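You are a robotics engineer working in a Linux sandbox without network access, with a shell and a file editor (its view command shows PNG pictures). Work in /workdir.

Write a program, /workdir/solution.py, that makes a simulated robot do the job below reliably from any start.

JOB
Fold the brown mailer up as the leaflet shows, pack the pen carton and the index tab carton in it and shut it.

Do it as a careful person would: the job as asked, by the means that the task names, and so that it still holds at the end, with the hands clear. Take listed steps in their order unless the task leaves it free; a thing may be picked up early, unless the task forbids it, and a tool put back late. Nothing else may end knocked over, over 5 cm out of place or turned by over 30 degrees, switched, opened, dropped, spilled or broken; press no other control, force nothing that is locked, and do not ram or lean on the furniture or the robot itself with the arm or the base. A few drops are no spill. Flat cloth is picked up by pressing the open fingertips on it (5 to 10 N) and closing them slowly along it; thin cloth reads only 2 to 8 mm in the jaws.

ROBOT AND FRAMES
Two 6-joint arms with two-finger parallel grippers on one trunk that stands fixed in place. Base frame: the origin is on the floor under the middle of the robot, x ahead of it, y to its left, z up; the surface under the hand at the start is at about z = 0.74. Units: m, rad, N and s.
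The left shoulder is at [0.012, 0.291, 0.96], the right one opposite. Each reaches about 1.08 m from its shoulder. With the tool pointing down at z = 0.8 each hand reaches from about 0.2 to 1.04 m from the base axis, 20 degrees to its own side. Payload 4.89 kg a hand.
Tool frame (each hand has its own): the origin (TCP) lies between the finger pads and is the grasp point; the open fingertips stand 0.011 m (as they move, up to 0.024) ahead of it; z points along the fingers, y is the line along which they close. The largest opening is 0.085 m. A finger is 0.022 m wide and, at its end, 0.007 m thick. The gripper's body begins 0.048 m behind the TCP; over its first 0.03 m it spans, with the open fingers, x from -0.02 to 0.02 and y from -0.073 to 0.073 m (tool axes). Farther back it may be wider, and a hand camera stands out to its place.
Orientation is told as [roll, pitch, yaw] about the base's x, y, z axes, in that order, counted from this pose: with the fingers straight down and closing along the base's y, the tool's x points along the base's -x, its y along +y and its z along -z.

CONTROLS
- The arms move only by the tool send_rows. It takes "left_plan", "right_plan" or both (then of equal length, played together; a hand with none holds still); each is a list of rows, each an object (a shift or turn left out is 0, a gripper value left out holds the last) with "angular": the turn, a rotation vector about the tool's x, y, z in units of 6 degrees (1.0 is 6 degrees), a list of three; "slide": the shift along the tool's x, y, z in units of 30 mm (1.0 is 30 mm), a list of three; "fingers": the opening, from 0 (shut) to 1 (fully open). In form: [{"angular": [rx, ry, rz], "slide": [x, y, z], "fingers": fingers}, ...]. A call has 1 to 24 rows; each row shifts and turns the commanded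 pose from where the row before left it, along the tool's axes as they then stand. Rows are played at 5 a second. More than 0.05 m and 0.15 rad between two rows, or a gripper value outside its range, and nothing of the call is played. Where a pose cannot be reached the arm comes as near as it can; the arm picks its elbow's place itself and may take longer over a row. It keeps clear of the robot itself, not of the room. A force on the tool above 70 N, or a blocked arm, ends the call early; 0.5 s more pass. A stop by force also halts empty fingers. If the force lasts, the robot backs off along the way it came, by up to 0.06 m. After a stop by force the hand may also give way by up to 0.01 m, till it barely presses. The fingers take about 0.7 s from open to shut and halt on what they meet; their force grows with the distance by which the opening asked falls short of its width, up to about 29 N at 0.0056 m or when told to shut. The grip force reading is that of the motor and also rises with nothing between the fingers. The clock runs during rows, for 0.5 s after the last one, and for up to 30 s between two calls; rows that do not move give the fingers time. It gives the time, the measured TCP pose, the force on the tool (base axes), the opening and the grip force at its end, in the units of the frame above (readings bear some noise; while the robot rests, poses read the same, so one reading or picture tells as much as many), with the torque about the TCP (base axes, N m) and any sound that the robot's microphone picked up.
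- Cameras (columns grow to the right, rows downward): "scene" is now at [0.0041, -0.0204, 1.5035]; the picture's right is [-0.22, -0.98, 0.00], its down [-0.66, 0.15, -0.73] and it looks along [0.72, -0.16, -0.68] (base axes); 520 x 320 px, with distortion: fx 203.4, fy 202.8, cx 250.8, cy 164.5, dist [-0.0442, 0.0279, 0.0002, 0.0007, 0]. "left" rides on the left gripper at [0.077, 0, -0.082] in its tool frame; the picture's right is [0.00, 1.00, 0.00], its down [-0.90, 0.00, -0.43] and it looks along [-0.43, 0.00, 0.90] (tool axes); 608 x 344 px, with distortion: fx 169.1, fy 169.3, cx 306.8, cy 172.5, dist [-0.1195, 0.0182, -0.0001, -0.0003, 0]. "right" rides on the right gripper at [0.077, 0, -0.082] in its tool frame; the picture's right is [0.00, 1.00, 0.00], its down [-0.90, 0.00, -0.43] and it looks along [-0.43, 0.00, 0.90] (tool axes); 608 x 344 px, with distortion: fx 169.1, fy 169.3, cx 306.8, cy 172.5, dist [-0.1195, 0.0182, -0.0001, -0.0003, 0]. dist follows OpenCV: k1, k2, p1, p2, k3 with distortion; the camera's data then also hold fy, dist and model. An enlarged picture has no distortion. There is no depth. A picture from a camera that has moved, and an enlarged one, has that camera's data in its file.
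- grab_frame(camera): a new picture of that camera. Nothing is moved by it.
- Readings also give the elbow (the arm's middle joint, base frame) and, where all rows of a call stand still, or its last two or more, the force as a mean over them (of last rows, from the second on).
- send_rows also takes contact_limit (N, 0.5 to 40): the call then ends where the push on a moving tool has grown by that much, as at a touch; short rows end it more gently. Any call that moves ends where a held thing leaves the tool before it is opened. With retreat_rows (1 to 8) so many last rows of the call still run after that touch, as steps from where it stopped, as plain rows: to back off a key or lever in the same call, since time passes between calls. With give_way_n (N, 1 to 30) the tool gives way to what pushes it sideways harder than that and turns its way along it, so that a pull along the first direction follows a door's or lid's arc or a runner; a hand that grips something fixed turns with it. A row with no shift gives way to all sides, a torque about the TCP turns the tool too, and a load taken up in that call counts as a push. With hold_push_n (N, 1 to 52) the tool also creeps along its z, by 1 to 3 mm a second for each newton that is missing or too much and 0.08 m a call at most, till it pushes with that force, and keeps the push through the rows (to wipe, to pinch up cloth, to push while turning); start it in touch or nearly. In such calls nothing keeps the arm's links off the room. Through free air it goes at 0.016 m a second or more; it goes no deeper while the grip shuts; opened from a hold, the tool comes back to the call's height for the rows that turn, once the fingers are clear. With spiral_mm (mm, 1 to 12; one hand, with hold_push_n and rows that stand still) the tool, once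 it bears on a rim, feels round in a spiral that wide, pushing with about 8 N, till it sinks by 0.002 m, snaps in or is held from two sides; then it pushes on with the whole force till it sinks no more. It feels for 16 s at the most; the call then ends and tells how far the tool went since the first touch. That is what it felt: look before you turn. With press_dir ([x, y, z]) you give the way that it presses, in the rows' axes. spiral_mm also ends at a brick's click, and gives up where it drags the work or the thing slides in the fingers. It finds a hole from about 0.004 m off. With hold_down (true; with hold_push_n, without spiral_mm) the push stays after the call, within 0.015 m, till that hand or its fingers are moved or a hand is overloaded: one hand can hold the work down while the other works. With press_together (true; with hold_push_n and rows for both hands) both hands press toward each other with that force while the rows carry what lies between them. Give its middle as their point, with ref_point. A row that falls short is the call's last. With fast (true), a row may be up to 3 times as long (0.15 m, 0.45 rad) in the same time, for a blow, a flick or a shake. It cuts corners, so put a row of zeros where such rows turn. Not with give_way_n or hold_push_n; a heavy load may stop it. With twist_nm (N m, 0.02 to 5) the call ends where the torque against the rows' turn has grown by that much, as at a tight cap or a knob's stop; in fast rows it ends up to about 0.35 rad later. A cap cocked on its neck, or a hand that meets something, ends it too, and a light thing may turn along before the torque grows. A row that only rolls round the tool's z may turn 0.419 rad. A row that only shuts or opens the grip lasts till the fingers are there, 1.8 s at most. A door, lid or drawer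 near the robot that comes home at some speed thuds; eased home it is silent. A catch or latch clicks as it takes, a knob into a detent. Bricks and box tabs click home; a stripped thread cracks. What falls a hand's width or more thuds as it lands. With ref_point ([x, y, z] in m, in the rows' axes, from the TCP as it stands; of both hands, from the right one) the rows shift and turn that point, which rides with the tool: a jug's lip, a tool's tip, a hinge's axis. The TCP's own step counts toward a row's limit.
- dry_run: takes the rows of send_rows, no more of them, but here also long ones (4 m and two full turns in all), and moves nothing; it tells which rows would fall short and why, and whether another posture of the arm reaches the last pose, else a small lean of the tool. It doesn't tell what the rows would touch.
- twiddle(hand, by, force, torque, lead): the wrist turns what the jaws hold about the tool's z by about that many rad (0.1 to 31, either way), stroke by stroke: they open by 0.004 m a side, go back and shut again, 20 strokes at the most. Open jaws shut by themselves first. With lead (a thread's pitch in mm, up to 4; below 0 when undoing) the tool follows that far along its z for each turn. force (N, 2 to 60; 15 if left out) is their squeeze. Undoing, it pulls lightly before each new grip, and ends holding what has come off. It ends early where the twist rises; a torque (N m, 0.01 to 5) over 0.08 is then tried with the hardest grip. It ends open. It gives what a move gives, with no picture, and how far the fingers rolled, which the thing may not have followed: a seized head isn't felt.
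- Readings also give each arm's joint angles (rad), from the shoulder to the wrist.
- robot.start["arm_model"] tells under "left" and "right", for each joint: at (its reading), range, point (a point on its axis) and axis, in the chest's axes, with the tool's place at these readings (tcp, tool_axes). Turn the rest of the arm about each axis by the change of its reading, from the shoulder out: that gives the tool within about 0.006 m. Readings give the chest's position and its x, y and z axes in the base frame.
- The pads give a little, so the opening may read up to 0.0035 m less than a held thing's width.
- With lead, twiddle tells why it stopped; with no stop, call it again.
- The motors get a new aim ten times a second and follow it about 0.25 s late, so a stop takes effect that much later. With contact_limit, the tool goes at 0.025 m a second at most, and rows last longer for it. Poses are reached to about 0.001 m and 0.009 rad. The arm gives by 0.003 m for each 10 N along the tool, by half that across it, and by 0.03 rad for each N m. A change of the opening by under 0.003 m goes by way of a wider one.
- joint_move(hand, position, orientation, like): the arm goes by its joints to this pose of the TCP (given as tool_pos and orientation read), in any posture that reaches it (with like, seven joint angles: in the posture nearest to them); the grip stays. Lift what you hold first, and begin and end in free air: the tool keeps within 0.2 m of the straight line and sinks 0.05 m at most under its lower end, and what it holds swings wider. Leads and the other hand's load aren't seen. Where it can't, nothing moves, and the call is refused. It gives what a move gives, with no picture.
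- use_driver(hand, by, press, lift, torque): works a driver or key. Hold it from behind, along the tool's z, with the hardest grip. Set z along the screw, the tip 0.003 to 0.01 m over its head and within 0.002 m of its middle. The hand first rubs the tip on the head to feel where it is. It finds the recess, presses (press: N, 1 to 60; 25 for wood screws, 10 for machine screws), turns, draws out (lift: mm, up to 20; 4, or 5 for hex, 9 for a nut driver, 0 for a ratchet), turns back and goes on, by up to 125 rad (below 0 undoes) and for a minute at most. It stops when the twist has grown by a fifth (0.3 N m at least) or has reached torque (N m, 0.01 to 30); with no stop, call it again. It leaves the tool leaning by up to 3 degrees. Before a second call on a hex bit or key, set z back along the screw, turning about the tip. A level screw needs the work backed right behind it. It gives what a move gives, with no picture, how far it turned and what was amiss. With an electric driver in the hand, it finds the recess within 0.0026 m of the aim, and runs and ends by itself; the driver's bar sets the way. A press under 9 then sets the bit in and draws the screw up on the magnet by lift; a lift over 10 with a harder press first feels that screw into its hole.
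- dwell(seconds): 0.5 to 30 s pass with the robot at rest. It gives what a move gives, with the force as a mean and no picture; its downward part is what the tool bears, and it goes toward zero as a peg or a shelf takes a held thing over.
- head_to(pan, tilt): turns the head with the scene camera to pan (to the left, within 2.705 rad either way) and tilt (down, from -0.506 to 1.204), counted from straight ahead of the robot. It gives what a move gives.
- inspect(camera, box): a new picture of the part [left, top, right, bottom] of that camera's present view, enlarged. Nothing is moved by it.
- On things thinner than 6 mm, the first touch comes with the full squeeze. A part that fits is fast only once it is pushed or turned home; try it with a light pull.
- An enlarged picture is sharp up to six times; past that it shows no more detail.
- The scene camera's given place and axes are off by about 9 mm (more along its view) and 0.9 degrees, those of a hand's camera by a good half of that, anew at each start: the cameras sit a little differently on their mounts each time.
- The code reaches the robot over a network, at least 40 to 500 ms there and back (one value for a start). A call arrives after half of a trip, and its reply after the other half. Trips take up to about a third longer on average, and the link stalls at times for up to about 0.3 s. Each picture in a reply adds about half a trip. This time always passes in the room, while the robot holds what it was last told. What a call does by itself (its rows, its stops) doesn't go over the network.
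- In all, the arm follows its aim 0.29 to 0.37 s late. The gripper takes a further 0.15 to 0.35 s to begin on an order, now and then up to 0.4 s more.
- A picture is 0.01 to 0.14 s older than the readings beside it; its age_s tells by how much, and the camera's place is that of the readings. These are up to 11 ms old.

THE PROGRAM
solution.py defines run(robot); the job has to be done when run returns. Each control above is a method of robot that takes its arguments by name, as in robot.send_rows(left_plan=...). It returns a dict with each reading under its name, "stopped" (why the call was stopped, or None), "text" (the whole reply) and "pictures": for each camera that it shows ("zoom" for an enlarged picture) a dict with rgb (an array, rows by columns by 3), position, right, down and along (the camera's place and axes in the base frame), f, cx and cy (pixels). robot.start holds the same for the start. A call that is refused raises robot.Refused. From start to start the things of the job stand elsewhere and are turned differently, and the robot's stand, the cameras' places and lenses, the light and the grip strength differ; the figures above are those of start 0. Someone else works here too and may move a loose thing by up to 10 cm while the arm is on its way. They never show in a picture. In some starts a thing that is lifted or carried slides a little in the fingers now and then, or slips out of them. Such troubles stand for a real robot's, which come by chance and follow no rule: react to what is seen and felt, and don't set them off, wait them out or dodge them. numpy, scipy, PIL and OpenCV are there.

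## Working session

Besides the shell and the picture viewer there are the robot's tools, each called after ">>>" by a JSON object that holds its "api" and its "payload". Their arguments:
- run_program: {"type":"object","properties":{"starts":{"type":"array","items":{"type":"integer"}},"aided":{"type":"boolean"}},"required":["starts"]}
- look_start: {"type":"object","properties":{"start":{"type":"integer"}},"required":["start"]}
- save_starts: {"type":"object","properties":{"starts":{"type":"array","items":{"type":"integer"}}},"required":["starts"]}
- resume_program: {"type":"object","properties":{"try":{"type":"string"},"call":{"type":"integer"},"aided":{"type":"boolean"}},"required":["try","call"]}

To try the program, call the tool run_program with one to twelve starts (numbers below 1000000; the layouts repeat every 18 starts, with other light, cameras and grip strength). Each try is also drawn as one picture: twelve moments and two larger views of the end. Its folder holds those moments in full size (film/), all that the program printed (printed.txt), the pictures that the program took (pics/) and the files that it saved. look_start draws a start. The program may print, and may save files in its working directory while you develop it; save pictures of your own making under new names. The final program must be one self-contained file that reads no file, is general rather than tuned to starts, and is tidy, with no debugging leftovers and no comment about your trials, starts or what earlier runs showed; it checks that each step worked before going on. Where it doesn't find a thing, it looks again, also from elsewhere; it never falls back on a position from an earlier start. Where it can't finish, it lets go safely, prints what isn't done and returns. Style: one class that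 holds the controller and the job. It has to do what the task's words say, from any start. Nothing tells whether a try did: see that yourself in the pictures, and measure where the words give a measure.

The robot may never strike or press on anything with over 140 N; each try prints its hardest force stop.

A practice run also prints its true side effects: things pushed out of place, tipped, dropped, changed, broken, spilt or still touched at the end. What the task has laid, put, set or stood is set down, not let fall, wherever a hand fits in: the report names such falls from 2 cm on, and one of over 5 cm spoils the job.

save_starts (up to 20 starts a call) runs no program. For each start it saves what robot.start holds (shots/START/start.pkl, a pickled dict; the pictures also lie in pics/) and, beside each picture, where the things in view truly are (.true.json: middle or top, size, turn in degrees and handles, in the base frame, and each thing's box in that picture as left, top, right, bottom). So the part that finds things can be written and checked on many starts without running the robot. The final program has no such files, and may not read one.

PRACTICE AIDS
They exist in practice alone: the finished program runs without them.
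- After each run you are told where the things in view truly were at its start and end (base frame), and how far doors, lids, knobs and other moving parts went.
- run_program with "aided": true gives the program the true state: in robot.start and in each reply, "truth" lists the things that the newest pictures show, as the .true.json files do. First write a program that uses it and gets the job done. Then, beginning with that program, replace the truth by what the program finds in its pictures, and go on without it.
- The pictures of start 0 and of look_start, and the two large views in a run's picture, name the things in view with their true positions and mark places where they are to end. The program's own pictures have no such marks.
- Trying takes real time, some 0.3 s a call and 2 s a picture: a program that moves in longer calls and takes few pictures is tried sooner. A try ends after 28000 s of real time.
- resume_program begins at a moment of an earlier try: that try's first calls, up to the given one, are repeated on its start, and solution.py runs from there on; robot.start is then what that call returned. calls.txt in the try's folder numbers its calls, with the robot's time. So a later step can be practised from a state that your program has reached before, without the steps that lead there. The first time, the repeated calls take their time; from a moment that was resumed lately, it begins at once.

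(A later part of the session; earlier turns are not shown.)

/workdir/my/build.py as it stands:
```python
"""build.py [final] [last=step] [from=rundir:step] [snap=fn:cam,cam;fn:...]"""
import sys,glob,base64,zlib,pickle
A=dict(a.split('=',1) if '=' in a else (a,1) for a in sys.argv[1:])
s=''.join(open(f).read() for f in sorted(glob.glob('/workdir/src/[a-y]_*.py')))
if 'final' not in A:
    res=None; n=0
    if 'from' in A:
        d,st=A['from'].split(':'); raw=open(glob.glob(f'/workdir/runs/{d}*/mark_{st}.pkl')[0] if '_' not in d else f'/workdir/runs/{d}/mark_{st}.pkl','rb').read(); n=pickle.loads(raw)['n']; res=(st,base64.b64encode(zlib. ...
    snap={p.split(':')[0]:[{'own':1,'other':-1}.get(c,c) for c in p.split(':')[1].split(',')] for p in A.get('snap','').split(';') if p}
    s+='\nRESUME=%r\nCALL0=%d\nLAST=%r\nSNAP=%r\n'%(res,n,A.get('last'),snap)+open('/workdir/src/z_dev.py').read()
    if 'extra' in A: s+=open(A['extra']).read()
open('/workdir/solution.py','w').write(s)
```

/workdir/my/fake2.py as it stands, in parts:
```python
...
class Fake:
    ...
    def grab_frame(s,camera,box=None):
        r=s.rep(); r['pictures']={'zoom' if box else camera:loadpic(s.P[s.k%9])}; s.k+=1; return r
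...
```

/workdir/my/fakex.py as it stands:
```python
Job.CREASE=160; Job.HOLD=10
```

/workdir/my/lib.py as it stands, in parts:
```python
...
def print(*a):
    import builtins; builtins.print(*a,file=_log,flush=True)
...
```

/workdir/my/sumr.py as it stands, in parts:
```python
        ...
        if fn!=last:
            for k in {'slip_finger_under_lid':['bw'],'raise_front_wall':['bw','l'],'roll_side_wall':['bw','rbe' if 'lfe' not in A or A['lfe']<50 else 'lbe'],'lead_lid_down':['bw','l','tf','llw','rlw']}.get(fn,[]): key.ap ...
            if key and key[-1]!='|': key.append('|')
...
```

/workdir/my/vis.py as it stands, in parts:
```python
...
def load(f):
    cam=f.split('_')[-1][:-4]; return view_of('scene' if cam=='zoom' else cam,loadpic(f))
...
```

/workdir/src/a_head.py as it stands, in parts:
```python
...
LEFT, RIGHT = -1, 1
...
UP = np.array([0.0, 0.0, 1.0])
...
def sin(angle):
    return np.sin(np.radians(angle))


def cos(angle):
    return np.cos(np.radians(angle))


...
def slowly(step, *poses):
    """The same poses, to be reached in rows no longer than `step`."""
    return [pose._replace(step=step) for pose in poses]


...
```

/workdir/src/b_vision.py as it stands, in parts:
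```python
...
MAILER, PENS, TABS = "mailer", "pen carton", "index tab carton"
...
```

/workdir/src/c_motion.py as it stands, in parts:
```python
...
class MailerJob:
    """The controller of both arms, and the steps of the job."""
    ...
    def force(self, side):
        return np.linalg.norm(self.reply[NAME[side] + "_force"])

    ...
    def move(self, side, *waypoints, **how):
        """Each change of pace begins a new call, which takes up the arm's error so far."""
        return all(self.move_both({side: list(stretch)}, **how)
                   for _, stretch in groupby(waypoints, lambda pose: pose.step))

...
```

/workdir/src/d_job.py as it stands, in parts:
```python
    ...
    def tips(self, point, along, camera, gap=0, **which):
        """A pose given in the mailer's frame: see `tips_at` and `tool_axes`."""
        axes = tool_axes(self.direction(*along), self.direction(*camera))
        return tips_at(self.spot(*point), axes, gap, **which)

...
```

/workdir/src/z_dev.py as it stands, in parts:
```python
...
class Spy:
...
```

>>> {"api": "run_program", "payload": {"starts": [25,27,28,30], "aided": true}}

```text
start 25: the program ran to its end; ended at 231 s after 145 calls; force stops 1, the hardest at 70 N; side effects: none; picture: runs/047_start25/film.png
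truly, at the start (base frame, m): brown mailer middle [0.734, -0.425, 0.741], turned -121.0 degrees; pen carton middle [0.722, -0.1, 0.749], turned 128.0 degrees; brown mailer inside top [0.738, -0.427, 0.743], turned -121.0 degrees; index tab carton middle [0.894, -0.056, 0.749], turned 4.0 degrees; brown mailer right front ear middle [0.605, -0.48, 0.741], turned to -0.0 degrees (shut 90.0, open 0.0); brown mailer right inner wall middle [0.636, -0.589, 0.741], turned to 0.0 degrees (shut 90.0, open 0.0); brown mailer right wall top middle [0.653, -0.561, 0.741], turned to 0.0 degrees (shut 90.0, open 0.0); figure eight block middle [0.665, 0.492, 0.765], turned -95.0 degrees; brown mailer right outer wall middle [0.671, -0.532, 0.741], turned to -0.0 degrees (shut 90.0, open 0.0); word block middle [0.67, 0.382, 0.765], turned -92.0 degrees; brown mailer front wall middle [0.662, -0.382, 0.741], turned to 0.0 degrees (shut 90.0, open 0.0); brown mailer right back ear middle [0.747, -0.566, 0.741], turned to 0.0 degrees (shut 90.0, open 0.0); figure two block middle [0.67, 0.272, 0.765], turned -84.0 degrees; brown mailer back wall middle [0.807, -0.469, 0.741], turned to -0.0 degrees (shut 90.0, open 0.0)
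truly, at the end (base frame, m): brown mailer middle [0.634, -0.346, 0.741], turned -111.0 degrees; pen carton middle [0.729, -0.091, 0.749], turned 158.0 degrees; brown mailer inside top [0.638, -0.347, 0.743], turned -111.0 degrees; index tab carton middle [0.894, -0.056, 0.749], turned 4.0 degrees; brown mailer left front ear middle [0.61, -0.215, 0.767], turned to 0.1 degrees (shut 90.0, open 0.0); brown mailer front wall middle [0.569, -0.321, 0.767], turned to 59.4 degrees (shut 90.0, open 0.0); brown mailer left lid wing middle [0.734, -0.272, 0.854], turned to 0.0 degrees (shut 90.0, open 0.0); brown mailer left outer wall middle [0.678, -0.23, 0.742], turned to 0.2 degrees (shut 90.0, open 0.0); brown mailer left wall top middle [0.69, -0.198, 0.742], turned to -0.0 degrees (shut 90.0, open 0.0); brown mailer right inner wall middle [0.566, -0.524, 0.742], turned to -0.0 degrees (shut 90.0, open 0.0); brown mailer left inner wall middle [0.702, -0.167, 0.742], turned to -0.0 degrees (shut 90.0, open 0.0); brown mailer left back ear middle [0.733, -0.263, 0.77], turned to -13.3 degrees (shut 90.0, open 0.0); brown mailer lid middle [0.697, -0.37, 0.854], turned to 0.3 degrees (shut 90.0, open 0.0); brown mailer right wall top middle [0.578, -0.493, 0.742], turned to -0.0 degrees (shut 90.0, open 0.0); brown mailer back wall middle [0.688, -0.366, 0.772], turned to 82.9 degrees (shut 90.0, open 0.0); brown mailer tuck flap middle [0.706, -0.373, 0.933], turned to 0.7 degrees (shut 90.0, open 0.0)
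truly, parts that move: brown mailer right front ear turns from 90 (shut) to 0 (open) degrees: -0 at the start, -0 to 151.7 on the way, 85 at the end; brown mailer right inner wall turns from 90 (shut) to 0 (open) degrees: 0 at the start, 0 to 0 on the way, -0 at the end; brown mailer right wall top turns from 90 (shut) to 0 (open) degrees: 0 at the start, 0 to 0 on the way, -0 at the end; brown mailer right outer wall turns from 90 (shut) to 0 (open) degrees: -0 at the start, -0 to 0.7 on the way, 0 at the end; brown mailer front wall turns from 90 (shut) to 0 (open) degrees: 0 at the start, -0.2 to 102.5 on the way, 59.4 at the end; brown mailer right back ear turns from 90 (shut) to 0 (open) degrees: 0 at the start, -28.2 to 159.4 on the way, 92 at the end; brown mailer back wall turns from 90 (shut) to 0 (open) degrees: -0 at the start, -0.1 to 147.1 on the way, 82.9 at the end; brown mailer left outer wall turns from 90 (shut) to 0 (open) degrees: -0 at the start, -0 to 0.5 on the way, 0.2 at the end
Stopped: stopped in row 2 (right hand): the force on the tool passed its limit at 70 N (the readings are from after the stop); the commanded pose is now the measured one. Not done: folding the side walls, packing the cartons, folding the lid's flaps, shutting the lid.

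start 27: the program ran to its end; ended at 409 s after 274 calls; force stops 0; side effects: none; picture: runs/047_start27/film.png
truly, at the start (base frame, m): brown mailer middle [0.771, -0.453, 0.741], turned -67.0 degrees; pen carton middle [0.667, -0.097, 0.749], turned 83.0 degrees; brown mailer inside top [0.775, -0.452, 0.743], turned -67.0 degrees; index tab carton middle [0.771, -0.098, 0.749], turned 117.0 degrees; figure six block middle [0.68, 0.082, 0.765], turned -93.0 degrees; figure three block middle [0.79, 0.057, 0.765], turned -85.0 degrees; figure two block middle [0.67, 0.172, 0.765], turned -84.0 degrees; grooved post middle [0.9, 0.049, 0.798], turned -180.0 degrees; grooved post middle [0.9, 0.101, 0.798], turned -180.0 degrees; word block middle [0.67, 0.282, 0.765], turned -92.0 degrees; post holder middle [0.9, 0.075, 0.755], turned -90.0 degrees; brown mailer left inner wall middle [0.696, -0.278, 0.741], turned to 0.0 degrees (shut 90.0, open 0.0); sign foot middle [0.8, 0.28, 0.771], turned -90.0 degrees; brown mailer left wall top middle [0.709, -0.308, 0.741], turned to 0.0 degrees (shut 90.0, open 0.0); brown mailer left front ear middle [0.65, -0.382, 0.741], turned to -0.0 degrees (shut 90.0, open 0.0); brown mailer front wall middle [0.694, -0.486, 0.741], turned to 0.0 degrees (shut 90.0, open 0.0)
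truly, at the end (base frame, m): brown mailer middle [0.68, -0.549, 0.741], turned -91.0 degrees; pen carton middle [0.699, -0.551, 0.752], turned 89.0 degrees; brown mailer inside top [0.684, -0.549, 0.743], turned -91.0 degrees; index tab carton middle [0.771, -0.098, 0.749], turned 117.0 degrees; brown mailer tuck flap middle [0.76, -0.551, 0.932], turned to -0.2 degrees (shut 90.0, open 0.0); brown mailer lid middle [0.749, -0.55, 0.854], turned to -1.0 degrees (shut 90.0, open 0.0); brown mailer left lid wing middle [0.75, -0.446, 0.854], turned to 0.1 degrees (shut 90.0, open 0.0); brown mailer right lid wing middle [0.747, -0.655, 0.854], turned to 0.2 degrees (shut 90.0, open 0.0); brown mailer left wall top middle [0.681, -0.459, 0.803], turned to 80.3 degrees (shut 90.0, open 0.0); brown mailer right wall top middle [0.678, -0.64, 0.803], turned to 80.0 degrees (shut 90.0, open 0.0); brown mailer front wall middle [0.624, -0.548, 0.772], turned to 86.0 degrees (shut 90.0, open 0.0); brown mailer left inner wall middle [0.681, -0.463, 0.774], turned to 98.9 degrees (shut 90.0, open 0.0); brown mailer left front ear middle [0.649, -0.459, 0.772], turned to 89.4 degrees (shut 90.0, open 0.0); brown mailer right inner wall middle [0.678, -0.636, 0.774], turned to 99.2 degrees (shut 90.0, open 0.0); brown mailer back wall middle [0.738, -0.55, 0.772], turned to 82.9 degrees (shut 90.0, open 0.0); brown mailer left outer wall middle [0.681, -0.456, 0.772], turned to 89.6 degrees (shut 90.0, open 0.0)
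truly, parts that move: brown mailer left inner wall turns from 90 (shut) to 0 (open) degrees: 0 at the start, 0 to 110.3 on the way, 98.9 at the end; brown mailer left wall top turns from 90 (shut) to 0 (open) degrees: 0 at the start, 0 to 92.1 on the way, 80.3 at the end; brown mailer left front ear turns from 90 (shut) to 0 (open) degrees: -0 at the start, -0 to 155.7 on the way, 89.4 at the end; brown mailer front wall turns from 90 (shut) to 0 (open) degrees: 0 at the start, -0.6 to 103.4 on the way, 86 at the end; brown mailer left back ear turns from 90 (shut) to 0 (open) degrees: 0 at the start, -27.9 to 166.5 on the way, 89.5 at the end; brown mailer left lid wing turns from 90 (shut) to 0 (open) degrees: 0 at the start, 0 to 0.1 on the way, 0.1 at the end; brown mailer back wall turns from 90 (shut) to 0 (open) degrees: -0 at the start, -0.4 to 146.8 on the way, 82.9 at the end; brown mailer left outer wall turns from 90 (shut) to 0 (open) degrees: -0 at the start, -0 to 90.4 on the way, 89.6 at the end
Stopped: the pen carton is in the way of the lid's flaps. Not done: packing the cartons, folding the lid's flaps, shutting the lid.

start 28: the program ran to its end; ended at 443 s after 262 calls; force stops 0; side effects: none; picture: runs/047_start28/film.png
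truly, at the start (base frame, m): brown mailer middle [0.781, -0.334, 0.741], turned -85.0 degrees; pen carton middle [0.694, -0.056, 0.749], turned -141.0 degrees; brown mailer inside top [0.785, -0.333, 0.743], turned -85.0 degrees; index tab carton middle [0.869, -0.022, 0.749], turned -90.0 degrees; figure six block middle [0.68, 0.132, 0.765], turned -93.0 degrees; figure two block middle [0.67, 0.222, 0.765], turned -84.0 degrees; figure three block middle [0.79, 0.107, 0.765], turned -85.0 degrees; word block middle [0.67, 0.332, 0.765], turned -92.0 degrees; brown mailer right front ear middle [0.707, -0.454, 0.741], turned to -0.0 degrees (shut 90.0, open 0.0); brown mailer front wall middle [0.697, -0.34, 0.741], turned to 0.0 degrees (shut 90.0, open 0.0); brown mailer left front ear middle [0.689, -0.227, 0.741], turned to -0.0 degrees (shut 90.0, open 0.0); grooved post middle [0.9, 0.099, 0.798], turned -180.0 degrees; grooved post middle [0.9, 0.151, 0.798], turned -180.0 degrees; brown mailer right outer wall middle [0.79, -0.457, 0.741], turned to -0.0 degrees (shut 90.0, open 0.0); figure eight block middle [0.665, 0.442, 0.765], turned -95.0 degrees; brown mailer right wall top middle [0.793, -0.491, 0.741], turned to 0.0 degrees (shut 90.0, open 0.0)
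truly, at the end (base frame, m): brown mailer middle [0.682, -0.506, 0.741], turned -90.0 degrees; pen carton middle [0.702, -0.506, 0.752], turned -90.0 degrees; brown mailer inside top [0.686, -0.506, 0.743], turned -90.0 degrees; index tab carton middle [0.869, -0.022, 0.749], turned -90.0 degrees; brown mailer tuck flap middle [0.758, -0.506, 0.933], turned to 0.7 degrees (shut 90.0, open 0.0); brown mailer lid middle [0.749, -0.506, 0.854], turned to 0.1 degrees (shut 90.0, open 0.0); brown mailer left lid wing middle [0.75, -0.402, 0.855], turned to 0.0 degrees (shut 90.0, open 0.0); brown mailer right lid wing middle [0.748, -0.611, 0.855], turned to 0.9 degrees (shut 90.0, open 0.0); brown mailer left wall top middle [0.683, -0.416, 0.803], turned to 80.2 degrees (shut 90.0, open 0.0); brown mailer right wall top middle [0.682, -0.596, 0.803], turned to 79.4 degrees (shut 90.0, open 0.0); brown mailer front wall middle [0.627, -0.506, 0.772], turned to 88.1 degrees (shut 90.0, open 0.0); brown mailer left inner wall middle [0.683, -0.42, 0.774], turned to 99.0 degrees (shut 90.0, open 0.0); brown mailer left front ear middle [0.652, -0.416, 0.771], turned to 89.5 degrees (shut 90.0, open 0.0); brown mailer right inner wall middle [0.682, -0.592, 0.774], turned to 99.8 degrees (shut 90.0, open 0.0); brown mailer back wall middle [0.74, -0.506, 0.772], turned to 83.4 degrees (shut 90.0, open 0.0); brown mailer left outer wall middle [0.683, -0.412, 0.772], turned to 89.6 degrees (shut 90.0, open 0.0)
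truly, parts that move: brown mailer right front ear turns from 90 (shut) to 0 (open) degrees: -0 at the start, -0 to 152.5 on the way, 89.5 at the end; brown mailer front wall turns from 90 (shut) to 0 (open) degrees: 0 at the start, -0.4 to 103.8 on the way, 88.1 at the end; brown mailer left front ear turns from 90 (shut) to 0 (open) degrees: -0 at the start, -0 to 153.7 on the way, 89.5 at the end; brown mailer right outer wall turns from 90 (shut) to 0 (open) degrees: -0 at the start, -0 to 90.3 on the way, 89.6 at the end; brown mailer right wall top turns from 90 (shut) to 0 (open) degrees: 0 at the start, 0 to 81 on the way, 79.4 at the end; brown mailer back wall turns from 90 (shut) to 0 (open) degrees: -0 at the start, -0.1 to 147 on the way, 83.4 at the end; brown mailer right back ear turns from 90 (shut) to 0 (open) degrees: 0 at the start, -27.9 to 158.5 on the way, 89.4 at the end; brown mailer lid turns from 90 (shut) to 0 (open) degrees: -0 at the start, -0 to 0.9 on the way, 0.1 at the end
Stopped: the pen carton is in the way of the lid's flaps. Not done: packing the cartons, folding the lid's flaps, shutting the lid.

start 30: the program ran to its end; ended at 410 s after 247 calls; force stops 0; side effects: none; picture: runs/047_start30/film.png
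truly, at the start (base frame, m): brown mailer middle [0.738, -0.421, 0.741], turned -85.0 degrees; pen carton middle [0.918, -0.195, 0.749], turned 3.0 degrees; brown mailer inside top [0.741, -0.421, 0.743], turned -85.0 degrees; index tab carton middle [0.843, -0.098, 0.749], turned -174.0 degrees; brown mailer front wall middle [0.654, -0.428, 0.741], turned to 0.0 degrees (shut 90.0, open 0.0); brown mailer right front ear middle [0.664, -0.541, 0.741], turned to -0.0 degrees (shut 90.0, open 0.0); figure six block middle [0.68, 0.132, 0.765], turned -93.0 degrees; brown mailer left front ear middle [0.645, -0.315, 0.741], turned to -0.0 degrees (shut 90.0, open 0.0); brown mailer right outer wall middle [0.748, -0.545, 0.741], turned to -0.0 degrees (shut 90.0, open 0.0); brown mailer right wall top middle [0.751, -0.578, 0.741], turned to 0.0 degrees (shut 90.0, open 0.0); brown mailer right inner wall middle [0.754, -0.611, 0.741], turned to 0.0 degrees (shut 90.0, open 0.0); figure two block middle [0.67, 0.222, 0.765], turned -84.0 degrees; figure three block middle [0.79, 0.107, 0.765], turned -85.0 degrees; brown mailer left outer wall middle [0.727, -0.297, 0.741], turned to -0.0 degrees (shut 90.0, open 0.0); brown mailer left wall top middle [0.724, -0.264, 0.741], turned to 0.0 degrees (shut 90.0, open 0.0); brown mailer right back ear middle [0.83, -0.527, 0.741], turned to 0.0 degrees (shut 90.0, open 0.0)
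truly, at the end (base frame, m): brown mailer middle [0.676, -0.505, 0.741], turned -90.0 degrees; pen carton middle [0.694, -0.504, 0.752], turned 90.0 degrees; brown mailer inside top [0.68, -0.505, 0.743], turned -90.0 degrees; index tab carton middle [0.843, -0.098, 0.749], turned -174.0 degrees; brown mailer tuck flap middle [0.752, -0.505, 0.933], turned to 0.4 degrees (shut 90.0, open 0.0); brown mailer lid middle [0.743, -0.505, 0.854], turned to 0.1 degrees (shut 90.0, open 0.0); brown mailer left lid wing middle [0.744, -0.401, 0.855], turned to 0.1 degrees (shut 90.0, open 0.0); brown mailer right lid wing middle [0.742, -0.61, 0.855], turned to 0.3 degrees (shut 90.0, open 0.0); brown mailer left wall top middle [0.677, -0.415, 0.803], turned to 80.0 degrees (shut 90.0, open 0.0); brown mailer right wall top middle [0.675, -0.595, 0.803], turned to 81.0 degrees (shut 90.0, open 0.0); brown mailer front wall middle [0.621, -0.504, 0.772], turned to 88.2 degrees (shut 90.0, open 0.0); brown mailer left inner wall middle [0.677, -0.418, 0.774], turned to 99.2 degrees (shut 90.0, open 0.0); brown mailer back wall middle [0.733, -0.505, 0.772], turned to 83.4 degrees (shut 90.0, open 0.0); brown mailer right inner wall middle [0.675, -0.591, 0.774], turned to 98.3 degrees (shut 90.0, open 0.0); brown mailer left front ear middle [0.645, -0.414, 0.771], turned to 89.5 degrees (shut 90.0, open 0.0); brown mailer left outer wall middle [0.677, -0.411, 0.772], turned to 89.6 degrees (shut 90.0, open 0.0)
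truly, parts that move: brown mailer front wall turns from 90 (shut) to 0 (open) degrees: 0 at the start, -0.4 to 102.8 on the way, 88.2 at the end; brown mailer right front ear turns from 90 (shut) to 0 (open) degrees: -0 at the start, -0 to 154.8 on the way, 89.5 at the end; brown mailer left front ear turns from 90 (shut) to 0 (open) degrees: -0 at the start, -0 to 148.9 on the way, 89.5 at the end; brown mailer right outer wall turns from 90 (shut) to 0 (open) degrees: -0 at the start, -0 to 90.3 on the way, 89.6 at the end; brown mailer right wall top turns from 90 (shut) to 0 (open) degrees: 0 at the start, 0 to 82.3 on the way, 81 at the end; brown mailer right inner wall turns from 90 (shut) to 0 (open) degrees: 0 at the start, 0 to 111.4 on the way, 98.3 at the end; brown mailer left outer wall turns from 90 (shut) to 0 (open) degrees: -0 at the start, -0 to 90.3 on the way, 89.6 at the end; brown mailer left wall top turns from 90 (shut) to 0 (open) degrees: 0 at the start, 0 to 89.1 on the way, 80 at the end
Stopped: the pen carton is in the way of the lid's flaps. Not done: packing the cartons, folding the lid's flaps, shutting the lid.
```

```bash
cd /workdir; sed -i "s/'slip_finger_under_lid':\['bw'\]/'slip_finger_under_lid':['bw']/" my/sumr.py; python my/sumr.py 047; grep -h FOLD runs/047*/log.txt | tr -d '\n' | sed "s/FOLD//g;s/rival//g"; echo; grep -h " seat:" runs/047*/log.txt | cut -c1-140
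```

```text
== 047_start25 Stopped: stopped in row 2 (right hand): the force on the tool passed its limit at 70 N (the readings
   bw=16 | bw=87 l=0 | bw=85 rbe=92 | [] []
   crease_back_wa:15
     138 roll_side_wall stopped in row 2 (right hand): the force on the tool passed its limit 
== 047_start27 Stopped: the pen carton is in the way of the lid's flaps. Not done: packing the cartons, folding the
   bw=15 | bw=87 l=0 | bw=84 rbe=94 | bw=84 lbe=97 | ['PENin(1,20,-0)'] []
   break_back_cre:15 crease_back_wa:22 press_side_wal:47
     SEE[36] bring_to_edge:837 mai NO 107/384 (773,-453,-67) err 2.1 -0.0 0.5 |
     164 press_side_wall_home stopped in row 2 (right hand): the held thing left the tool; the comma
     SEE[259] seat:1002 pen ok 101/138 (700,-551,89) err 4.0 -1.3 0.3 |
     SEE[267] seat:1002 pen ok 101/138 (703,-552,89) err 3.6 -0.7 0.4 |
== 047_start28 Stopped: the pen carton is in the way of the lid's flaps. Not done: packing the cartons, folding the
   bw=16 | bw=87 l=0 | bw=86 rbe=92 | bw=83 lbe=97 | ['PENin(-1,18,-1)'] []
   break_back_cre:18 crease_back_wa:19 press_side_wal:45
== 047_start30 Stopped: the pen carton is in the way of the lid's flaps. Not done: packing the cartons, folding the
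   bw=16 | bw=87 l=0 | bw=82 rbe=91 | bw=82 lbe=95 | ['PENin(-1,16,-1)'] []
   break_back_cre:16 crease_back_wa:18 press_side_wal:48
     SEE[216] seat:1002 pen ok 101/138 (688,-505,90) err 3.6 -1.5 -0.5 |
   back 86  -0.71/20975   (1, 'back ear') 88  -0.89/1908   (1, 'front ear') 88  -0.44/1621   back 87  -0.76/23122   (1, 'back ear') 88  -0.90/1937   (1, 'front ear') 88  -0.46/1204   (-1, 'back ear') 88  -0.92/1535   (-1, 'front ear') 88  -0.63/1538   back 87  -0.78/22364   (1, 'back ear') 88  -0.96/1911   (1, 'front ear') 88  -0.53/1187   (-1, 'back ear') 88  -0.93/1525   (-1, 'front ear') 88  -0.68/1217   back 87  -0.76/22278   (1, 'back ear') 88  -0.92/1896   (1, 'front ear') 88  -0.46/1067   (-1, 'back ear') 88  -0.83/1514   (-1, 'front ear') 88  -0.44/1149
[236 364s] seat:998 R F1 w0  
[237 366s] seat:998 R F1 w0  
[238 369s] seat:998 R F0 w0  
[239 370s] seat:998 R e2,1,-3 F0 w0  
  SEE[243] seat:1002 mai ok 377/593 377/593 377/593 377/593 (672,-549,-91) err 1.2 0.7 0.2 back=82(83) lid=-1(-1) | 
  SEE[243] seat:1002 pen ok 101/138 (693,-552,89) err 3.4 -0.6 0.4 | 
[244 374s] seat:998 R F1 w0  
[245 375s] seat:998 R F1 w0  
[246 378s] seat:998 R F1 w0 PENin(1,20,-0) 
[247 379s] seat:998 R F1 w0  
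  SEE[251] seat:1002 mai ok 377/588 378/589 379/590 377/588 (675,-549,-91) err 1.4 0.9 0.1 back=83(83) lid=-1(-1) | 
  SEE[251] seat:1002 pen ok 101/138 (696,-552,90) err 3.1 -0.9 0.6 | 
[252 383s] seat:998 R F1 w0  
[253 385s] seat:998 R e2,-3,2 F1 w0  
[254 388s] seat:998 R F0 w0  
[255 389s] seat:998 R F1 w0  
  SEE[259] seat:1002 mai ok 377/589 375/588 377/589 377/589 (678,-548,-91) err 1.1 0.8 0.1 back=82(83) lid=-1(-1) | 
  SEE[259] seat:1002 pen ok 101/138 (700,-551,89) err 4.0 -1.3 0.3 | 
[260 393s] seat:998 R F1 w0  
[261 395s] seat:998 R F1 w0  
[262 397s] seat:998 R F0 w0  
[263 399s] seat:998 R F1 w0  
  SEE[267] seat:1002 mai ok 381/592 381/593 382/592 381/592 (681,-549,-91) err 1.1 0.7 0.1 back=82(83) lid=-1(-1) | 
  SEE[267] seat:1002 pen ok 101/138 (703,-552,89) err 3.6 -0.7 0.4 | 
[224 391s] seat:998 R F1 w0  
[225 392s] seat:998 R e-2,-2,0 F1 w0  
[226 395s] seat:998 R F0 w0  
[227 397s] seat:998 R F1 w0  
  SEE[231] seat:1002 mai ok 363/593 364/594 363/593 363/593 (670,-505,-91) err 0.7 0.6 -0.3 back=83(83) lid=0(0) | 
  SEE[231] seat:1002 pen ok 102/138 (692,-507,89) err 3.2 -1.8 -0.6 | 
[232 402s] seat:998 R F2 w0  
[233 404s] seat:998 R F0 w0  
[234 406s] seat:998 R F1 w0  
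[235 408s] seat:998 R F1 w0  
  SEE[239] seat:1002 mai ok 354/586 358/588 355/586 354/586 (674,-505,-90) err 0.6 0.5 -0.2 back=83(83) lid=0(0) | 
  SEE[239] seat:1002 pen ok 105/138 (696,-507,89) err 3.4 -1.6 -0.7 | 
[240 413s] seat:998 R F1 w0  
[241 415s] seat:998 R F1 w0  
[242 417s] seat:998 R F1 w0  
[243 419s] seat:998 R e-3,3,1 F0 w0  
  SEE[247] seat:1002 mai ok 356/585 357/588 356/584 356/585 (678,-505,-91) err 0.9 0.6 -0.2 back=83(83) lid=1(0) | 
  SEE[247] seat:1002 pen ok 105/138 (700,-507,89) err 2.7 -0.8 0.3 | 
[248 424s] seat:998 R F0 w0  
[249 426s] seat:998 R F1 w0  
[250 428s] seat:998 R F1 w0  
[251 430s] seat:998 R e-0,5,-1 F1 w0  
  SEE[255] seat:1002 mai ok 351/581 352/581 350/581 351/581 (683,-505,-91) err 0.9 0.7 -0.3 back=83(83) lid=1(0) | 
  SEE[255] seat:1002 pen ok 105/138 (705,-507,90) err 3.2 -0.8 -0.5 | 
[209 358s] seat:998 R F0 w0  
[210 360s] seat:998 R F1 w0  
[211 363s] seat:998 R F0 w0  
[212 364s] seat:998 R F1 w0  
  SEE[216] seat:1002 mai ok 377/585 378/586 376/583 377/585 (667,-504,-91) err 0.5 0.1 -0.2 back=83(83) lid=0(0) | 
  SEE[216] seat:1002 pen ok 101/138 (688,-505,90) err 3.6 -1.5 -0.5 | 
[217 369s] seat:998 R F1 w0  
[218 371s] seat:998 R F1 w0  
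[219 373s] seat:998 R F1 w0  
[220 375s] seat:998 R e-0,1,2 F1 w0  
  SEE[224] seat:1002 mai ok 377/581 376/580 376/581 377/581 (668,-504,-91) err 0.3 0.3 -0.4 back=83(83) lid=0(0) | 
  SEE[224] seat:1002 pen ok 100/138 (689,-505,89) err 3.0 -1.7 -0.6 | 
[225 379s] seat:998 R F1 w0  
[226 381s] seat:998 R F1 w0  
[227 383s] seat:998 R F1 w0  
[228 385s] seat:998 R F0 w0  
  SEE[232] seat:1002 mai ok 369/580 369/580 367/579 369/580 (674,-504,-91) err 0.2 0.1 -0.2 back=83(83) lid=1(0) | 
  SEE[232] seat:1002 pen ok 96/138 96/138 (695,-505,89) err 2.8 -1.2 -0.7 | 
[233 390s] seat:998 R F1 w0  
[234 392s] seat:998 R F1 w0  
[235 395s] seat:998 R F1 w0  
[236 396s] seat:998 R F2 w0  
  SEE[240] seat:1002 mai ok 364/580 364/581 362/579 364/580 (676,-505,-91) err 0.5 0.1 -0.1 back=83(83) lid=1(0) | 
  SEE[240] seat:1002 pen ok 96/138 96/138 (697,-506,89) err 3.3 -1.7 -0.6 | 
```

```bash
cd /workdir; tail -32 runs/047_start25/log.txt | cut -c1-200 | head -26; grep -h "roll_side_wall" runs/047_start2[78]/log.txt | cut -c1-120 | head -24; grep -h "^edge" runs/047*/log.txt
```

```text
MARK raise_front_wall call 102 real 241
[103 162s] take_front_wall:1056 L F1 w36  
  SEE[107] take_front_wall:1057 mai ok 358/751 358/751 358/752 358/751 (624,-334,-106) err 0.7 0.4 0.2 back=86(87) lid=2(1) | 
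[108 166s] take_front_wall:1062 L F1 w36  
[109 167s] take_front_wall:1062 L F1 w36  
[110 169s] take_front_wall:1063 L F1 w3  
[111 170s] take_front_wall:1064 L F1 w3  
[112 170s] carry:1040 L F1 w3  
  SEE[116] take_front_wall:1066 mai ok 366/653 366/652 368/655 366/653 (618,-341,-107) err 1.0 0.6 -0.0 back=86(86) lid=2(1) | 
[117 177s] raise_front_wall:1157 L F2 w3 fw=102 bw=81 
[119 187s] raise_front_wall:1159 L F2 w3 fw=89 
  SEE[123] raise_front_wall:1162 mai ok 281/472 281/472 158/486 (621,-341,-106) err 1.6 0.9 -0.1 back=81(81) lid=-0(0) front=88(89) | 
MARK fold_sides call 123 real 290
[124 194s] fold_ear:1179 R F2 w0 rbe=159 bw=75 
[126 200s] fold_ear:1182 R F1 w0 rbe=92 
[127 204s] fold_ear:1179 R F1 w0 rfe=152 
[129 209s] fold_ear:1182 R F0 w0 rfe=85 
[130 211s] right_back_wall:1189 R F1 w0 bw=78 
[131 214s] right_back_wall:1190 R F1 w0 bw=85 
[132 215s] fold_ears:1200 R F1 w0  
  SEE[136] fold_ears:1201 mai ok 328/492 329/492 327/491 (620,-342,-107) err 1.6 0.4 -0.2 back=84(85) lid=1(0) | 
  FOLD (1, 'back ear') 88 rival -0.89/1908
  FOLD (1, 'front ear') 88 rival -0.44/1621
[137 221s] roll_side_wall:1224 R F12 w0  
[138 222s] roll_side_wall:1224 R e-10,-28,-21 F1 w0  stops so far: 1, the hardest at 70 N stopped in row 2 (right hand): the force on the tool passed its limit at 70 N (the readings are from after the
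row 2 (right hand): the force on the tool passed its limit at 70 N (the readings are from after the stop); the commanded pose is now the measured one
[158 234s] roll_side_wall:1224 R e-2,2,-2 F1 w0  
[159 235s] roll_side_wall:1224 R F0 w0 row=8 rwt=4 riw=4 
[160 239s] roll_side_wall:1225 R e1,-1,2 F1 w44 row=85 
[161 242s] roll_side_wall:1226 R F2 w44 row=89 rwt=82 rfe=89 riw=11 
[162 245s] roll_side_wall:1227 R F3 w44 rbe=89 rwt=92 riw=61 
[186 289s] roll_side_wall:1224 L F1 w0  
[187 290s] roll_side_wall:1224 L e-2,-0,-1 F0 w0 liw=3 lwt=4 low=7 
[188 295s] roll_side_wall:1225 L F1 w44 lfe=89 low=86 
[189 298s] roll_side_wall:1226 L F2 w45 liw=11 lwt=79 low=88 
[190 301s] roll_side_wall:1227 L F2 w45 liw=64 lwt=92 lbe=89 
[145 242s] roll_side_wall:1224 R e-2,-1,2 F1 w0  
[146 244s] roll_side_wall:1224 R F1 w0 row=8 rwt=4 riw=4 
[147 248s] roll_side_wall:1225 R e2,-2,1 F1 w43 rfe=89 row=84 bw=82 
[148 251s] roll_side_wall:1226 R F3 w44 row=88 rwt=81 riw=12 
[149 255s] roll_side_wall:1227 R F3 w44 rbe=89 riw=75 
[175 307s] roll_side_wall:1224 L e2,3,-2 F1 w0  
[176 309s] roll_side_wall:1224 L e-2,-2,0 F1 w0 low=8 liw=4 lwt=5 
[177 313s] roll_side_wall:1225 L e1,1,2 F1 w44 lfe=89 low=84 
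[178 316s] roll_side_wall:1226 L F3 w45 low=88 liw=11 lwt=81 
[179 320s] roll_side_wall:1227 L e0,-4,-1 F2 w45 lbe=89 liw=63 lwt=89 
edge 590.5
edge 590.5
edge 590.5
edge 589.5
```

View /workdir/runs/047_start25/film.png

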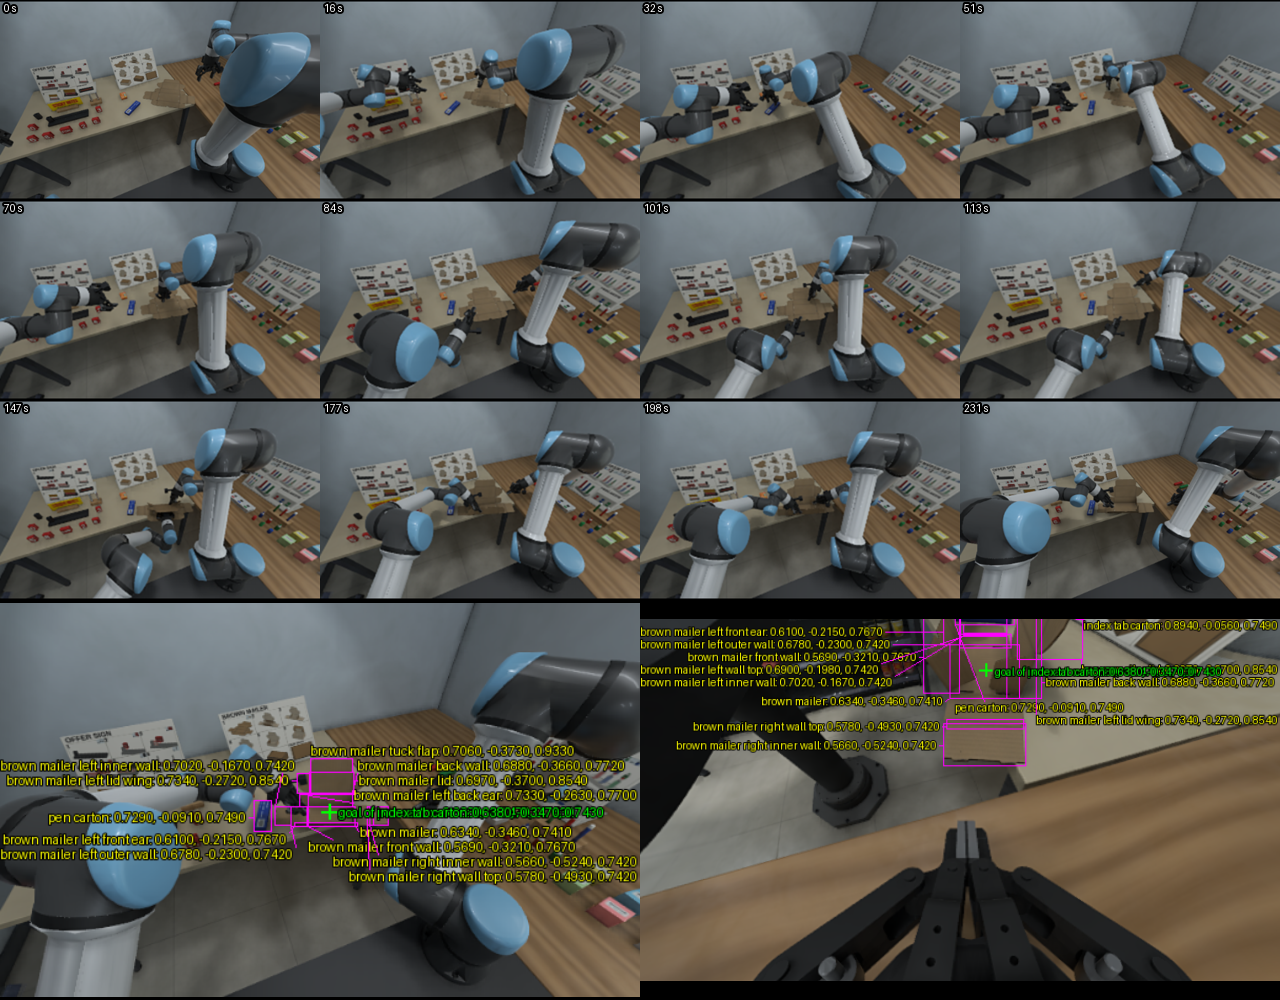

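```bash
cd /workdir; tail -9 runs/047_start25/calls.txt | cut -c1-200; tail -6 runs/047_start25/log.txt | cut -c1-200; grep -E "SEE.*(fold_ears|fold_side):" runs/04[0-7]*/log.txt | sed -E 's/runs.//;s/.log.txt.*mai//;s/( [0-9]+\/[0-9]+)+//;s/err.*//' | grep -E -- "-10[0-9]\)" | tr '\n' ' '; cat my/fake2.py | head -70
```

```text
137 220.8 s send_rows
138 221.8 s send_rows
139 222.9 s dwell
140 223.0 s grab_frame
141 223.2 s grab_frame
142 223.4 s inspect
143 226.5 s send_rows
144 227.8 s send_rows
145 230.7 s send_rows


[143 226s] give_up:637 R F1 w0  stops so far: 1, the hardest at 70 N 
[144 228s] give_up:636 L F0 w23 fw=63 stops so far: 1, the hardest at 70 N 
[145 231s] give_up:637 L F1 w23 fw=59 bw=83 stops so far: 1, the hardest at 70 N 
END real 369
040_start11 ok (615,-364,-106)  040_start8 ok (618,-355,-105)  041_start11 ok (618,-363,-105)  041_start15 ok (670,-312,-106)  041_start4 ok (718,-281,-106)  041_start8 ok (627,-353,-105)  042_start11 ok (615,-366,-106)  042_start15 ok (674,-311,-105)  042_start4 ok (718,-281,-105)  043_start18 ok (670,-316,-106)  043_start21 ok (678,-315,-108)  043_start24 ok (622,-313,-106)  043_start8 ok (626,-360,-107)  047_start25 ok (620,-342,-107)  047_start27 ok (625,-365,-105)  047_start28 ok (623,-364,-106)  047_start30 ok (619,-365,-106)  import sys,os,pickle,glob,json,cv2,numpy as np,traceback
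sys.path[:0]=['/workdir','/workdir/my']; os.makedirs('/tmp/fk',exist_ok=True); os.chdir('/tmp/fk')
from fake import chain,dense,gpts,Rot,R0
import solution as S
def loadpic(f):
    c=json.load(open(f[:-4]+'.json')); c['rgb']=cv2.imread(f)[:,:,::-1].copy(); return c
class Fake:
    class Refused(Exception): pass
    def __init__(s,n):
        st=pickle.load(open(f'/workdir/shots/{n}/start.pkl','rb'))
        s.S={h:[np.array(st[h+'_tool_pos']),Rot.from_euler('xyz',st[h+'_orientation']).as_matrix()@R0,st[h+'_gripper_width']] for h in('left','right')}
        d=[d for d in sorted(glob.glob(f'/workdir/runs/*_start{n}')) if d[14:17]>='035' and len(glob.glob(d+'/pics/00[45]_zoom.png')) and len(glob.glob(d+'/pics/*.png'))>=12][0]
        s.t=0; s.start=s.rep(); s.start['pictures']=st['pictures']; s.P=sorted(glob.glob(d+'/pics/*.png'))[3:12]; s.k=0; s.seen=set()
    def rep(s):
        r={'stopped':None,'text':'heard: click, click','time_s':s.t}
        for h,(p,R,g) in s.S.items(): r.update({h+'_tool_pos':p.copy(),h+'_orientation':Rot.from_matrix(R@R0.T).as_euler('xyz'),h+'_force':[0,0,0],h+'_gripper_width':g})
        return r
    def send_rows(s,left_plan=None,right_plan=None,**kw):
        P={h:v for h,v in(('left',left_plan),('right',right_plan)) if v}; Q={h:[chain(h,*s.S[h][:2])[0]] for h in P}; dm=9; low={h:9 for h in P}; E=(J.edge or 0)/1e3; hit={h:9 for h in P}; M=J.state.get(S.MAILER,{}); rim=S.rims(S.MAILER,M)[0]/1e3 if 'back' in M else np.zeros((1,3))
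        for i in range(len(list(P.values())[0])):
            for h in P:
                r=P[h][i]; p,R,g=s.S[h]; sl=np.array(r['slide'])*.03; an=np.radians(6)*np.array(r['angular'])
                if np.linalg.norm(sl)>.05 or np.linalg.norm(an)>.15: print('ROW TOO LONG')
                s.S[h]=[p+R@sl,R@Rot.from_rotvec(an).as_matrix(),r['fingers']*.085]; Q[h].append(chain(h,*s.S[h][:2])[0])
                hit[h]=min(hit[h],np.linalg.norm(np.vstack([np.linspace(a,b,20) for c in [chain(h,*s.S[h][:2])[1]] for a,b in zip(c[:3],c[1:4])])[:,None]-rim,axis=2).min())
                G=s.S[h][0]+gpts(s.S[h][2])@s.S[h][1].T; low[h]=min(low[h],np.maximum(G[:,2]-.74,E-G[:,0]).min())
            A,B=[dense(chain(h,*s.S[h][:2])[1]) for h in('left','right')]; dm=min(dm,np.linalg.norm(A[:,None]-B,axis=2).min()); s.t+=.2
        s.t+=.7
        for h in P:
            q=np.array(Q[h]); w=[]
            if q[1:,6].min()<.02: w.append('slack %.3f row %d/%d'%(q[:,6].min(),q[:,6].argmin(),len(q)-1))
            if np.sin(q[:,4]).min()<.42: w.append('sing %.2f'%np.sin(q[:,4]).min())
            if abs(q[:,5]).max()>2.95 or abs(np.diff(q[:,5])).max()>2: w.append('q6')
            if q[:,3].max()>4.68: w.append('q4 %.2f'%q[:,3].max())
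            if q[:,1].max()>1.9: w.append('q2')
            if q[:,2].max()>2.6: w.append('q3 %.2f'%q[:,2].max())
            if low[h]<.003 and S.where()[:4] not in 'bring drag press carry let_ pick park pack rais lowe': w.append('table %.1f'%(low[h]*1e3))
            if dm<float(os.environ.get("DM",.14)): w.append('arms %.3f'%dm)
            if hit[h]<.083: w.append('LID %.0f'%(hit[h]*1e3))
            if w: print('  ',S.where(),h,*w)
        return s.rep()
    def grab_frame(s,camera,box=None):
        r=s.rep(); r['pictures']={'zoom' if box else camera:loadpic(s.P[s.k%9])}; s.k+=1; return r
    inspect=grab_frame
    def dwell(s,seconds): s.t+=seconds; return s.rep()
f=lambda s:'(%.0f,%.0f,%.0f)'%(s['x']-J.edge,s['y'],S.wrap(s['yaw']))
class Job(S.MailerJob):
    def look(s,thing,folds=None,span=130,**k): return True
    def check(s,c,m): pass
    def recognise(s,*a,**k): return True if s.clutter is not None else super().recognise(*a,**k)
    def looks_rather(s,*a): return False
    def grip(s,side,gap):
        super().grip(side,gap); w=S.where(); fr=sys._getframe(1).f_locals
        return S.CARTON_SIZE[fr['carton']][not fr['across']] if 'across' in fr else 9 if 'side_wall' in sys._getframe(1).f_code.co_name else 3
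    def drag(s,t,p,g): super().drag(t,p,g); s.o.append('drag'+t[0]+f(s.state[t]))
    def park(s,c,g):
        a=f(s.state[c]); r=super().park(c,g); s.o.append('park'+c[0]+a+f(s.state[c])); return r
    def next_shove(s,st):
        r=super().next_shove(st)
        if r[1] and sys._getframe(1).f_code.co_name=='bring_to_edge': s.o.append('push'+f(r[0][-1]))
        return r
if os.path.exists('/workdir/my/fakex.py'): exec(open('/workdir/my/fakex.py').read())
for n in sys.argv[1:]:
    F=Fake(n); J=Job(F); J.o=[]; print('start',n); J.run(); print('  edge',J.edge,J.right_end,'t %.0f'%F.t,*J.o)
```

```bash
cd /workdir; cat > my/x_err.py <<'E'

def run(robot):
    s = MailerJob(Spy(robot))
    s.state[MAILER] = {'x': 620, 'y': -342, 'yaw': -107}
    def under(x, z): return s.tips((x, -25, z), (-sin(52), 0, -cos(52)), UP, edge=1)
    def tell(n): print(n, *[(k, s.reply['right_' + k]) for k in ('tool_pos', 'force', 'wrist_torque')], s.reply['stopped'])
    s.move(RIGHT, under(236, 30)); tell(30); print(s.reply['right_joint angles'])
    for x, z in ((236, 15), (236, 5), (236, -1), (236, -6), (233, -6), (230, -6), (220, -6)):
        s.move(RIGHT, *slowly(3, under(x, z)), wary=True, contact_limit=10); tell((x, z))
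        if s.reply['stopped'] or s.force(RIGHT) > 20: break
    robot.grab_frame(camera='right'); robot.head_to(pan=-0.8, tilt=0.8); robot.grab_frame(camera='scene')
E
python my/build.py extra=my/x_err.py; python - <<'E'
import pickle,glob
for d in sorted(glob.glob('/workdir/runs/04[0-7]*/mark_make_room.pkl')): m=pickle.load(open(d,'rb')); print(d.split('/')[3],m['right_end'],end='; ')
E
```

```text
040_start11 -695; 040_start15 -600; 040_start4 -700; 040_start8 -645; 041_start11 -695; 041_start15 -600; 041_start4 -700; 041_start8 -645; 042_start11 -695; 042_start15 -600; 042_start4 -700; 042_start8 -645; 043_start18 -595; 043_start21 -600; 043_start24 -595; 043_start8 -645; 047_start25 -625; 047_start27 -695; 047_start28 -650; 047_start30 -650; 
```

>>> {"api": "resume_program", "payload": {"try": "047_start25", "call": 136, "aided": true}}

```text
start 25: the program ran to its end; ended at 231 s after 12 calls; force stops 0; side effects: order box front is still touched; picture: runs/048_start25/film.png
truly, at the start (base frame, m): brown mailer middle [0.734, -0.425, 0.741], turned -121.0 degrees; pen carton middle [0.722, -0.1, 0.749], turned 128.0 degrees; brown mailer inside top [0.738, -0.427, 0.743], turned -121.0 degrees; index tab carton middle [0.894, -0.056, 0.749], turned 4.0 degrees; brown mailer right front ear middle [0.605, -0.48, 0.741], turned to -0.0 degrees (shut 90.0, open 0.0); brown mailer right inner wall middle [0.636, -0.589, 0.741], turned to 0.0 degrees (shut 90.0, open 0.0); brown mailer right wall top middle [0.653, -0.561, 0.741], turned to 0.0 degrees (shut 90.0, open 0.0); figure eight block middle [0.665, 0.492, 0.765], turned -95.0 degrees; brown mailer right outer wall middle [0.671, -0.532, 0.741], turned to -0.0 degrees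 (shut 90.0, open 0.0); word block middle [0.67, 0.382, 0.765], turned -92.0 degrees; brown mailer front wall middle [0.662, -0.382, 0.741], turned to 0.0 degrees (shut 90.0, open 0.0); brown mailer right back ear middle [0.747, -0.566, 0.741], turned to 0.0 degrees (shut 90.0, open 0.0); figure two block middle [0.67, 0.272, 0.765], turned -84.0 degrees; brown mailer back wall middle [0.807, -0.469, 0.741], turned to -0.0 degrees (shut 90.0, open 0.0)
truly, at the end (base frame, m): brown mailer middle [0.619, -0.342, 0.742], turned -107.0 degrees; pen carton middle [0.729, -0.091, 0.749], turned 158.0 degrees; brown mailer inside top [0.622, -0.343, 0.743], turned -107.0 degrees; index tab carton middle [0.894, -0.056, 0.749], turned 4.0 degrees; brown mailer front wall middle [0.566, -0.326, 0.772], turned to 88.5 degrees (shut 90.0, open 0.0); brown mailer right inner wall middle [0.564, -0.525, 0.742], turned to -0.0 degrees (shut 90.0, open 0.0); brown mailer left front ear middle [0.599, -0.217, 0.771], turned to 0.1 degrees (shut 90.0, open 0.0); brown mailer right wall top middle [0.573, -0.493, 0.742], turned to -0.0 degrees (shut 90.0, open 0.0); brown mailer left outer wall middle [0.654, -0.223, 0.742], turned to 0.5 degrees (shut 90.0, open 0.0); brown mailer right outer wall middle [0.583, -0.461, 0.742], turned to 0.0 degrees (shut 90.0, open 0.0); brown mailer left wall top middle [0.664, -0.191, 0.742], turned to -0.0 degrees (shut 90.0, open 0.0); brown mailer back wall middle [0.673, -0.358, 0.772], turned to 84.8 degrees (shut 90.0, open 0.0); brown mailer left back ear middle [0.711, -0.251, 0.77], turned to -13.3 degrees (shut 90.0, open 0.0); brown mailer left lid wing middle [0.71, -0.26, 0.855], turned to 0.0 degrees (shut 90.0, open 0.0); brown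 mailer lid middle [0.681, -0.36, 0.854], turned to 0.3 degrees (shut 90.0, open 0.0); brown mailer right front ear middle [0.563, -0.421, 0.772], turned to 85.0 degrees (shut 90.0, open 0.0)
truly, parts that move: brown mailer right front ear turns from 90 (shut) to 0 (open) degrees: -0 at the start, -0 to 151.7 on the way, 85 at the end; brown mailer right inner wall turns from 90 (shut) to 0 (open) degrees: 0 at the start, 0 to 0 on the way, -0 at the end; brown mailer right wall top turns from 90 (shut) to 0 (open) degrees: 0 at the start, 0 to 0 on the way, -0 at the end; brown mailer right outer wall turns from 90 (shut) to 0 (open) degrees: -0 at the start, -0 to 0.7 on the way, 0 at the end; brown mailer front wall turns from 90 (shut) to 0 (open) degrees: 0 at the start, -0.2 to 102.5 on the way, 88.5 at the end; brown mailer right back ear turns from 90 (shut) to 0 (open) degrees: 0 at the start, -28.2 to 159.4 on the way, 92 at the end; brown mailer back wall turns from 90 (shut) to 0 (open) degrees: -0 at the start, -0.1 to 147.1 on the way, 84.8 at the end; brown mailer left outer wall turns from 90 (shut) to 0 (open) degrees: -0 at the start, -0 to 0.5 on the way, 0.5 at the end
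30 ('tool_pos', [0.5187, -0.5854, 0.7737]) ('force', [0.1, -0.3, -0.3]) ('wrist_torque', [0.02, -0.01, 0.0]) None
[-0.967, 0.571, 0.0, 2.016, 1.915, 0.902, 0.653]
(236, 15) ('tool_pos', [0.5194, -0.5843, 0.7611]) ('force', [0.1, 0.7, -0.2]) ('wrist_torque', [-0.04, -0.01, 0.03]) None
(236, 5) ('tool_pos', [0.5202, -0.5858, 0.7506]) ('force', [-0.4, 0.9, 0.0]) ('wrist_torque', [0.01, 0.03, -0.05]) None
(236, -1) ('tool_pos', [0.5188, -0.5851, 0.7452]) ('force', [0.4, -0.5, 0.2]) ('wrist_torque', [0.01, -0.03, 0.01]) None
(236, -6) ('tool_pos', [0.5201, -0.5844, 0.7422]) ('force', [-0.2, 2.1, 7.8]) ('wrist_torque', [-0.15, -0.03, -0.01]) None
(233, -6) ('tool_pos', [0.521, -0.5818, 0.7402]) ('force', [0.4, -0.1, 0.6]) ('wrist_torque', [0.02, 0.01, 0.0]) None
(230, -6) ('tool_pos', [0.5219, -0.5801, 0.7404]) ('force', [1.2, -1.1, 4.0]) ('wrist_torque', [-0.09, -0.01, 0.03]) None
(220, -6) ('tool_pos', [0.5245, -0.5702, 0.7391]) ('force', [0.1, -0.1, 0.0]) ('wrist_torque', [-0.01, 0.01, 0.02]) None
```

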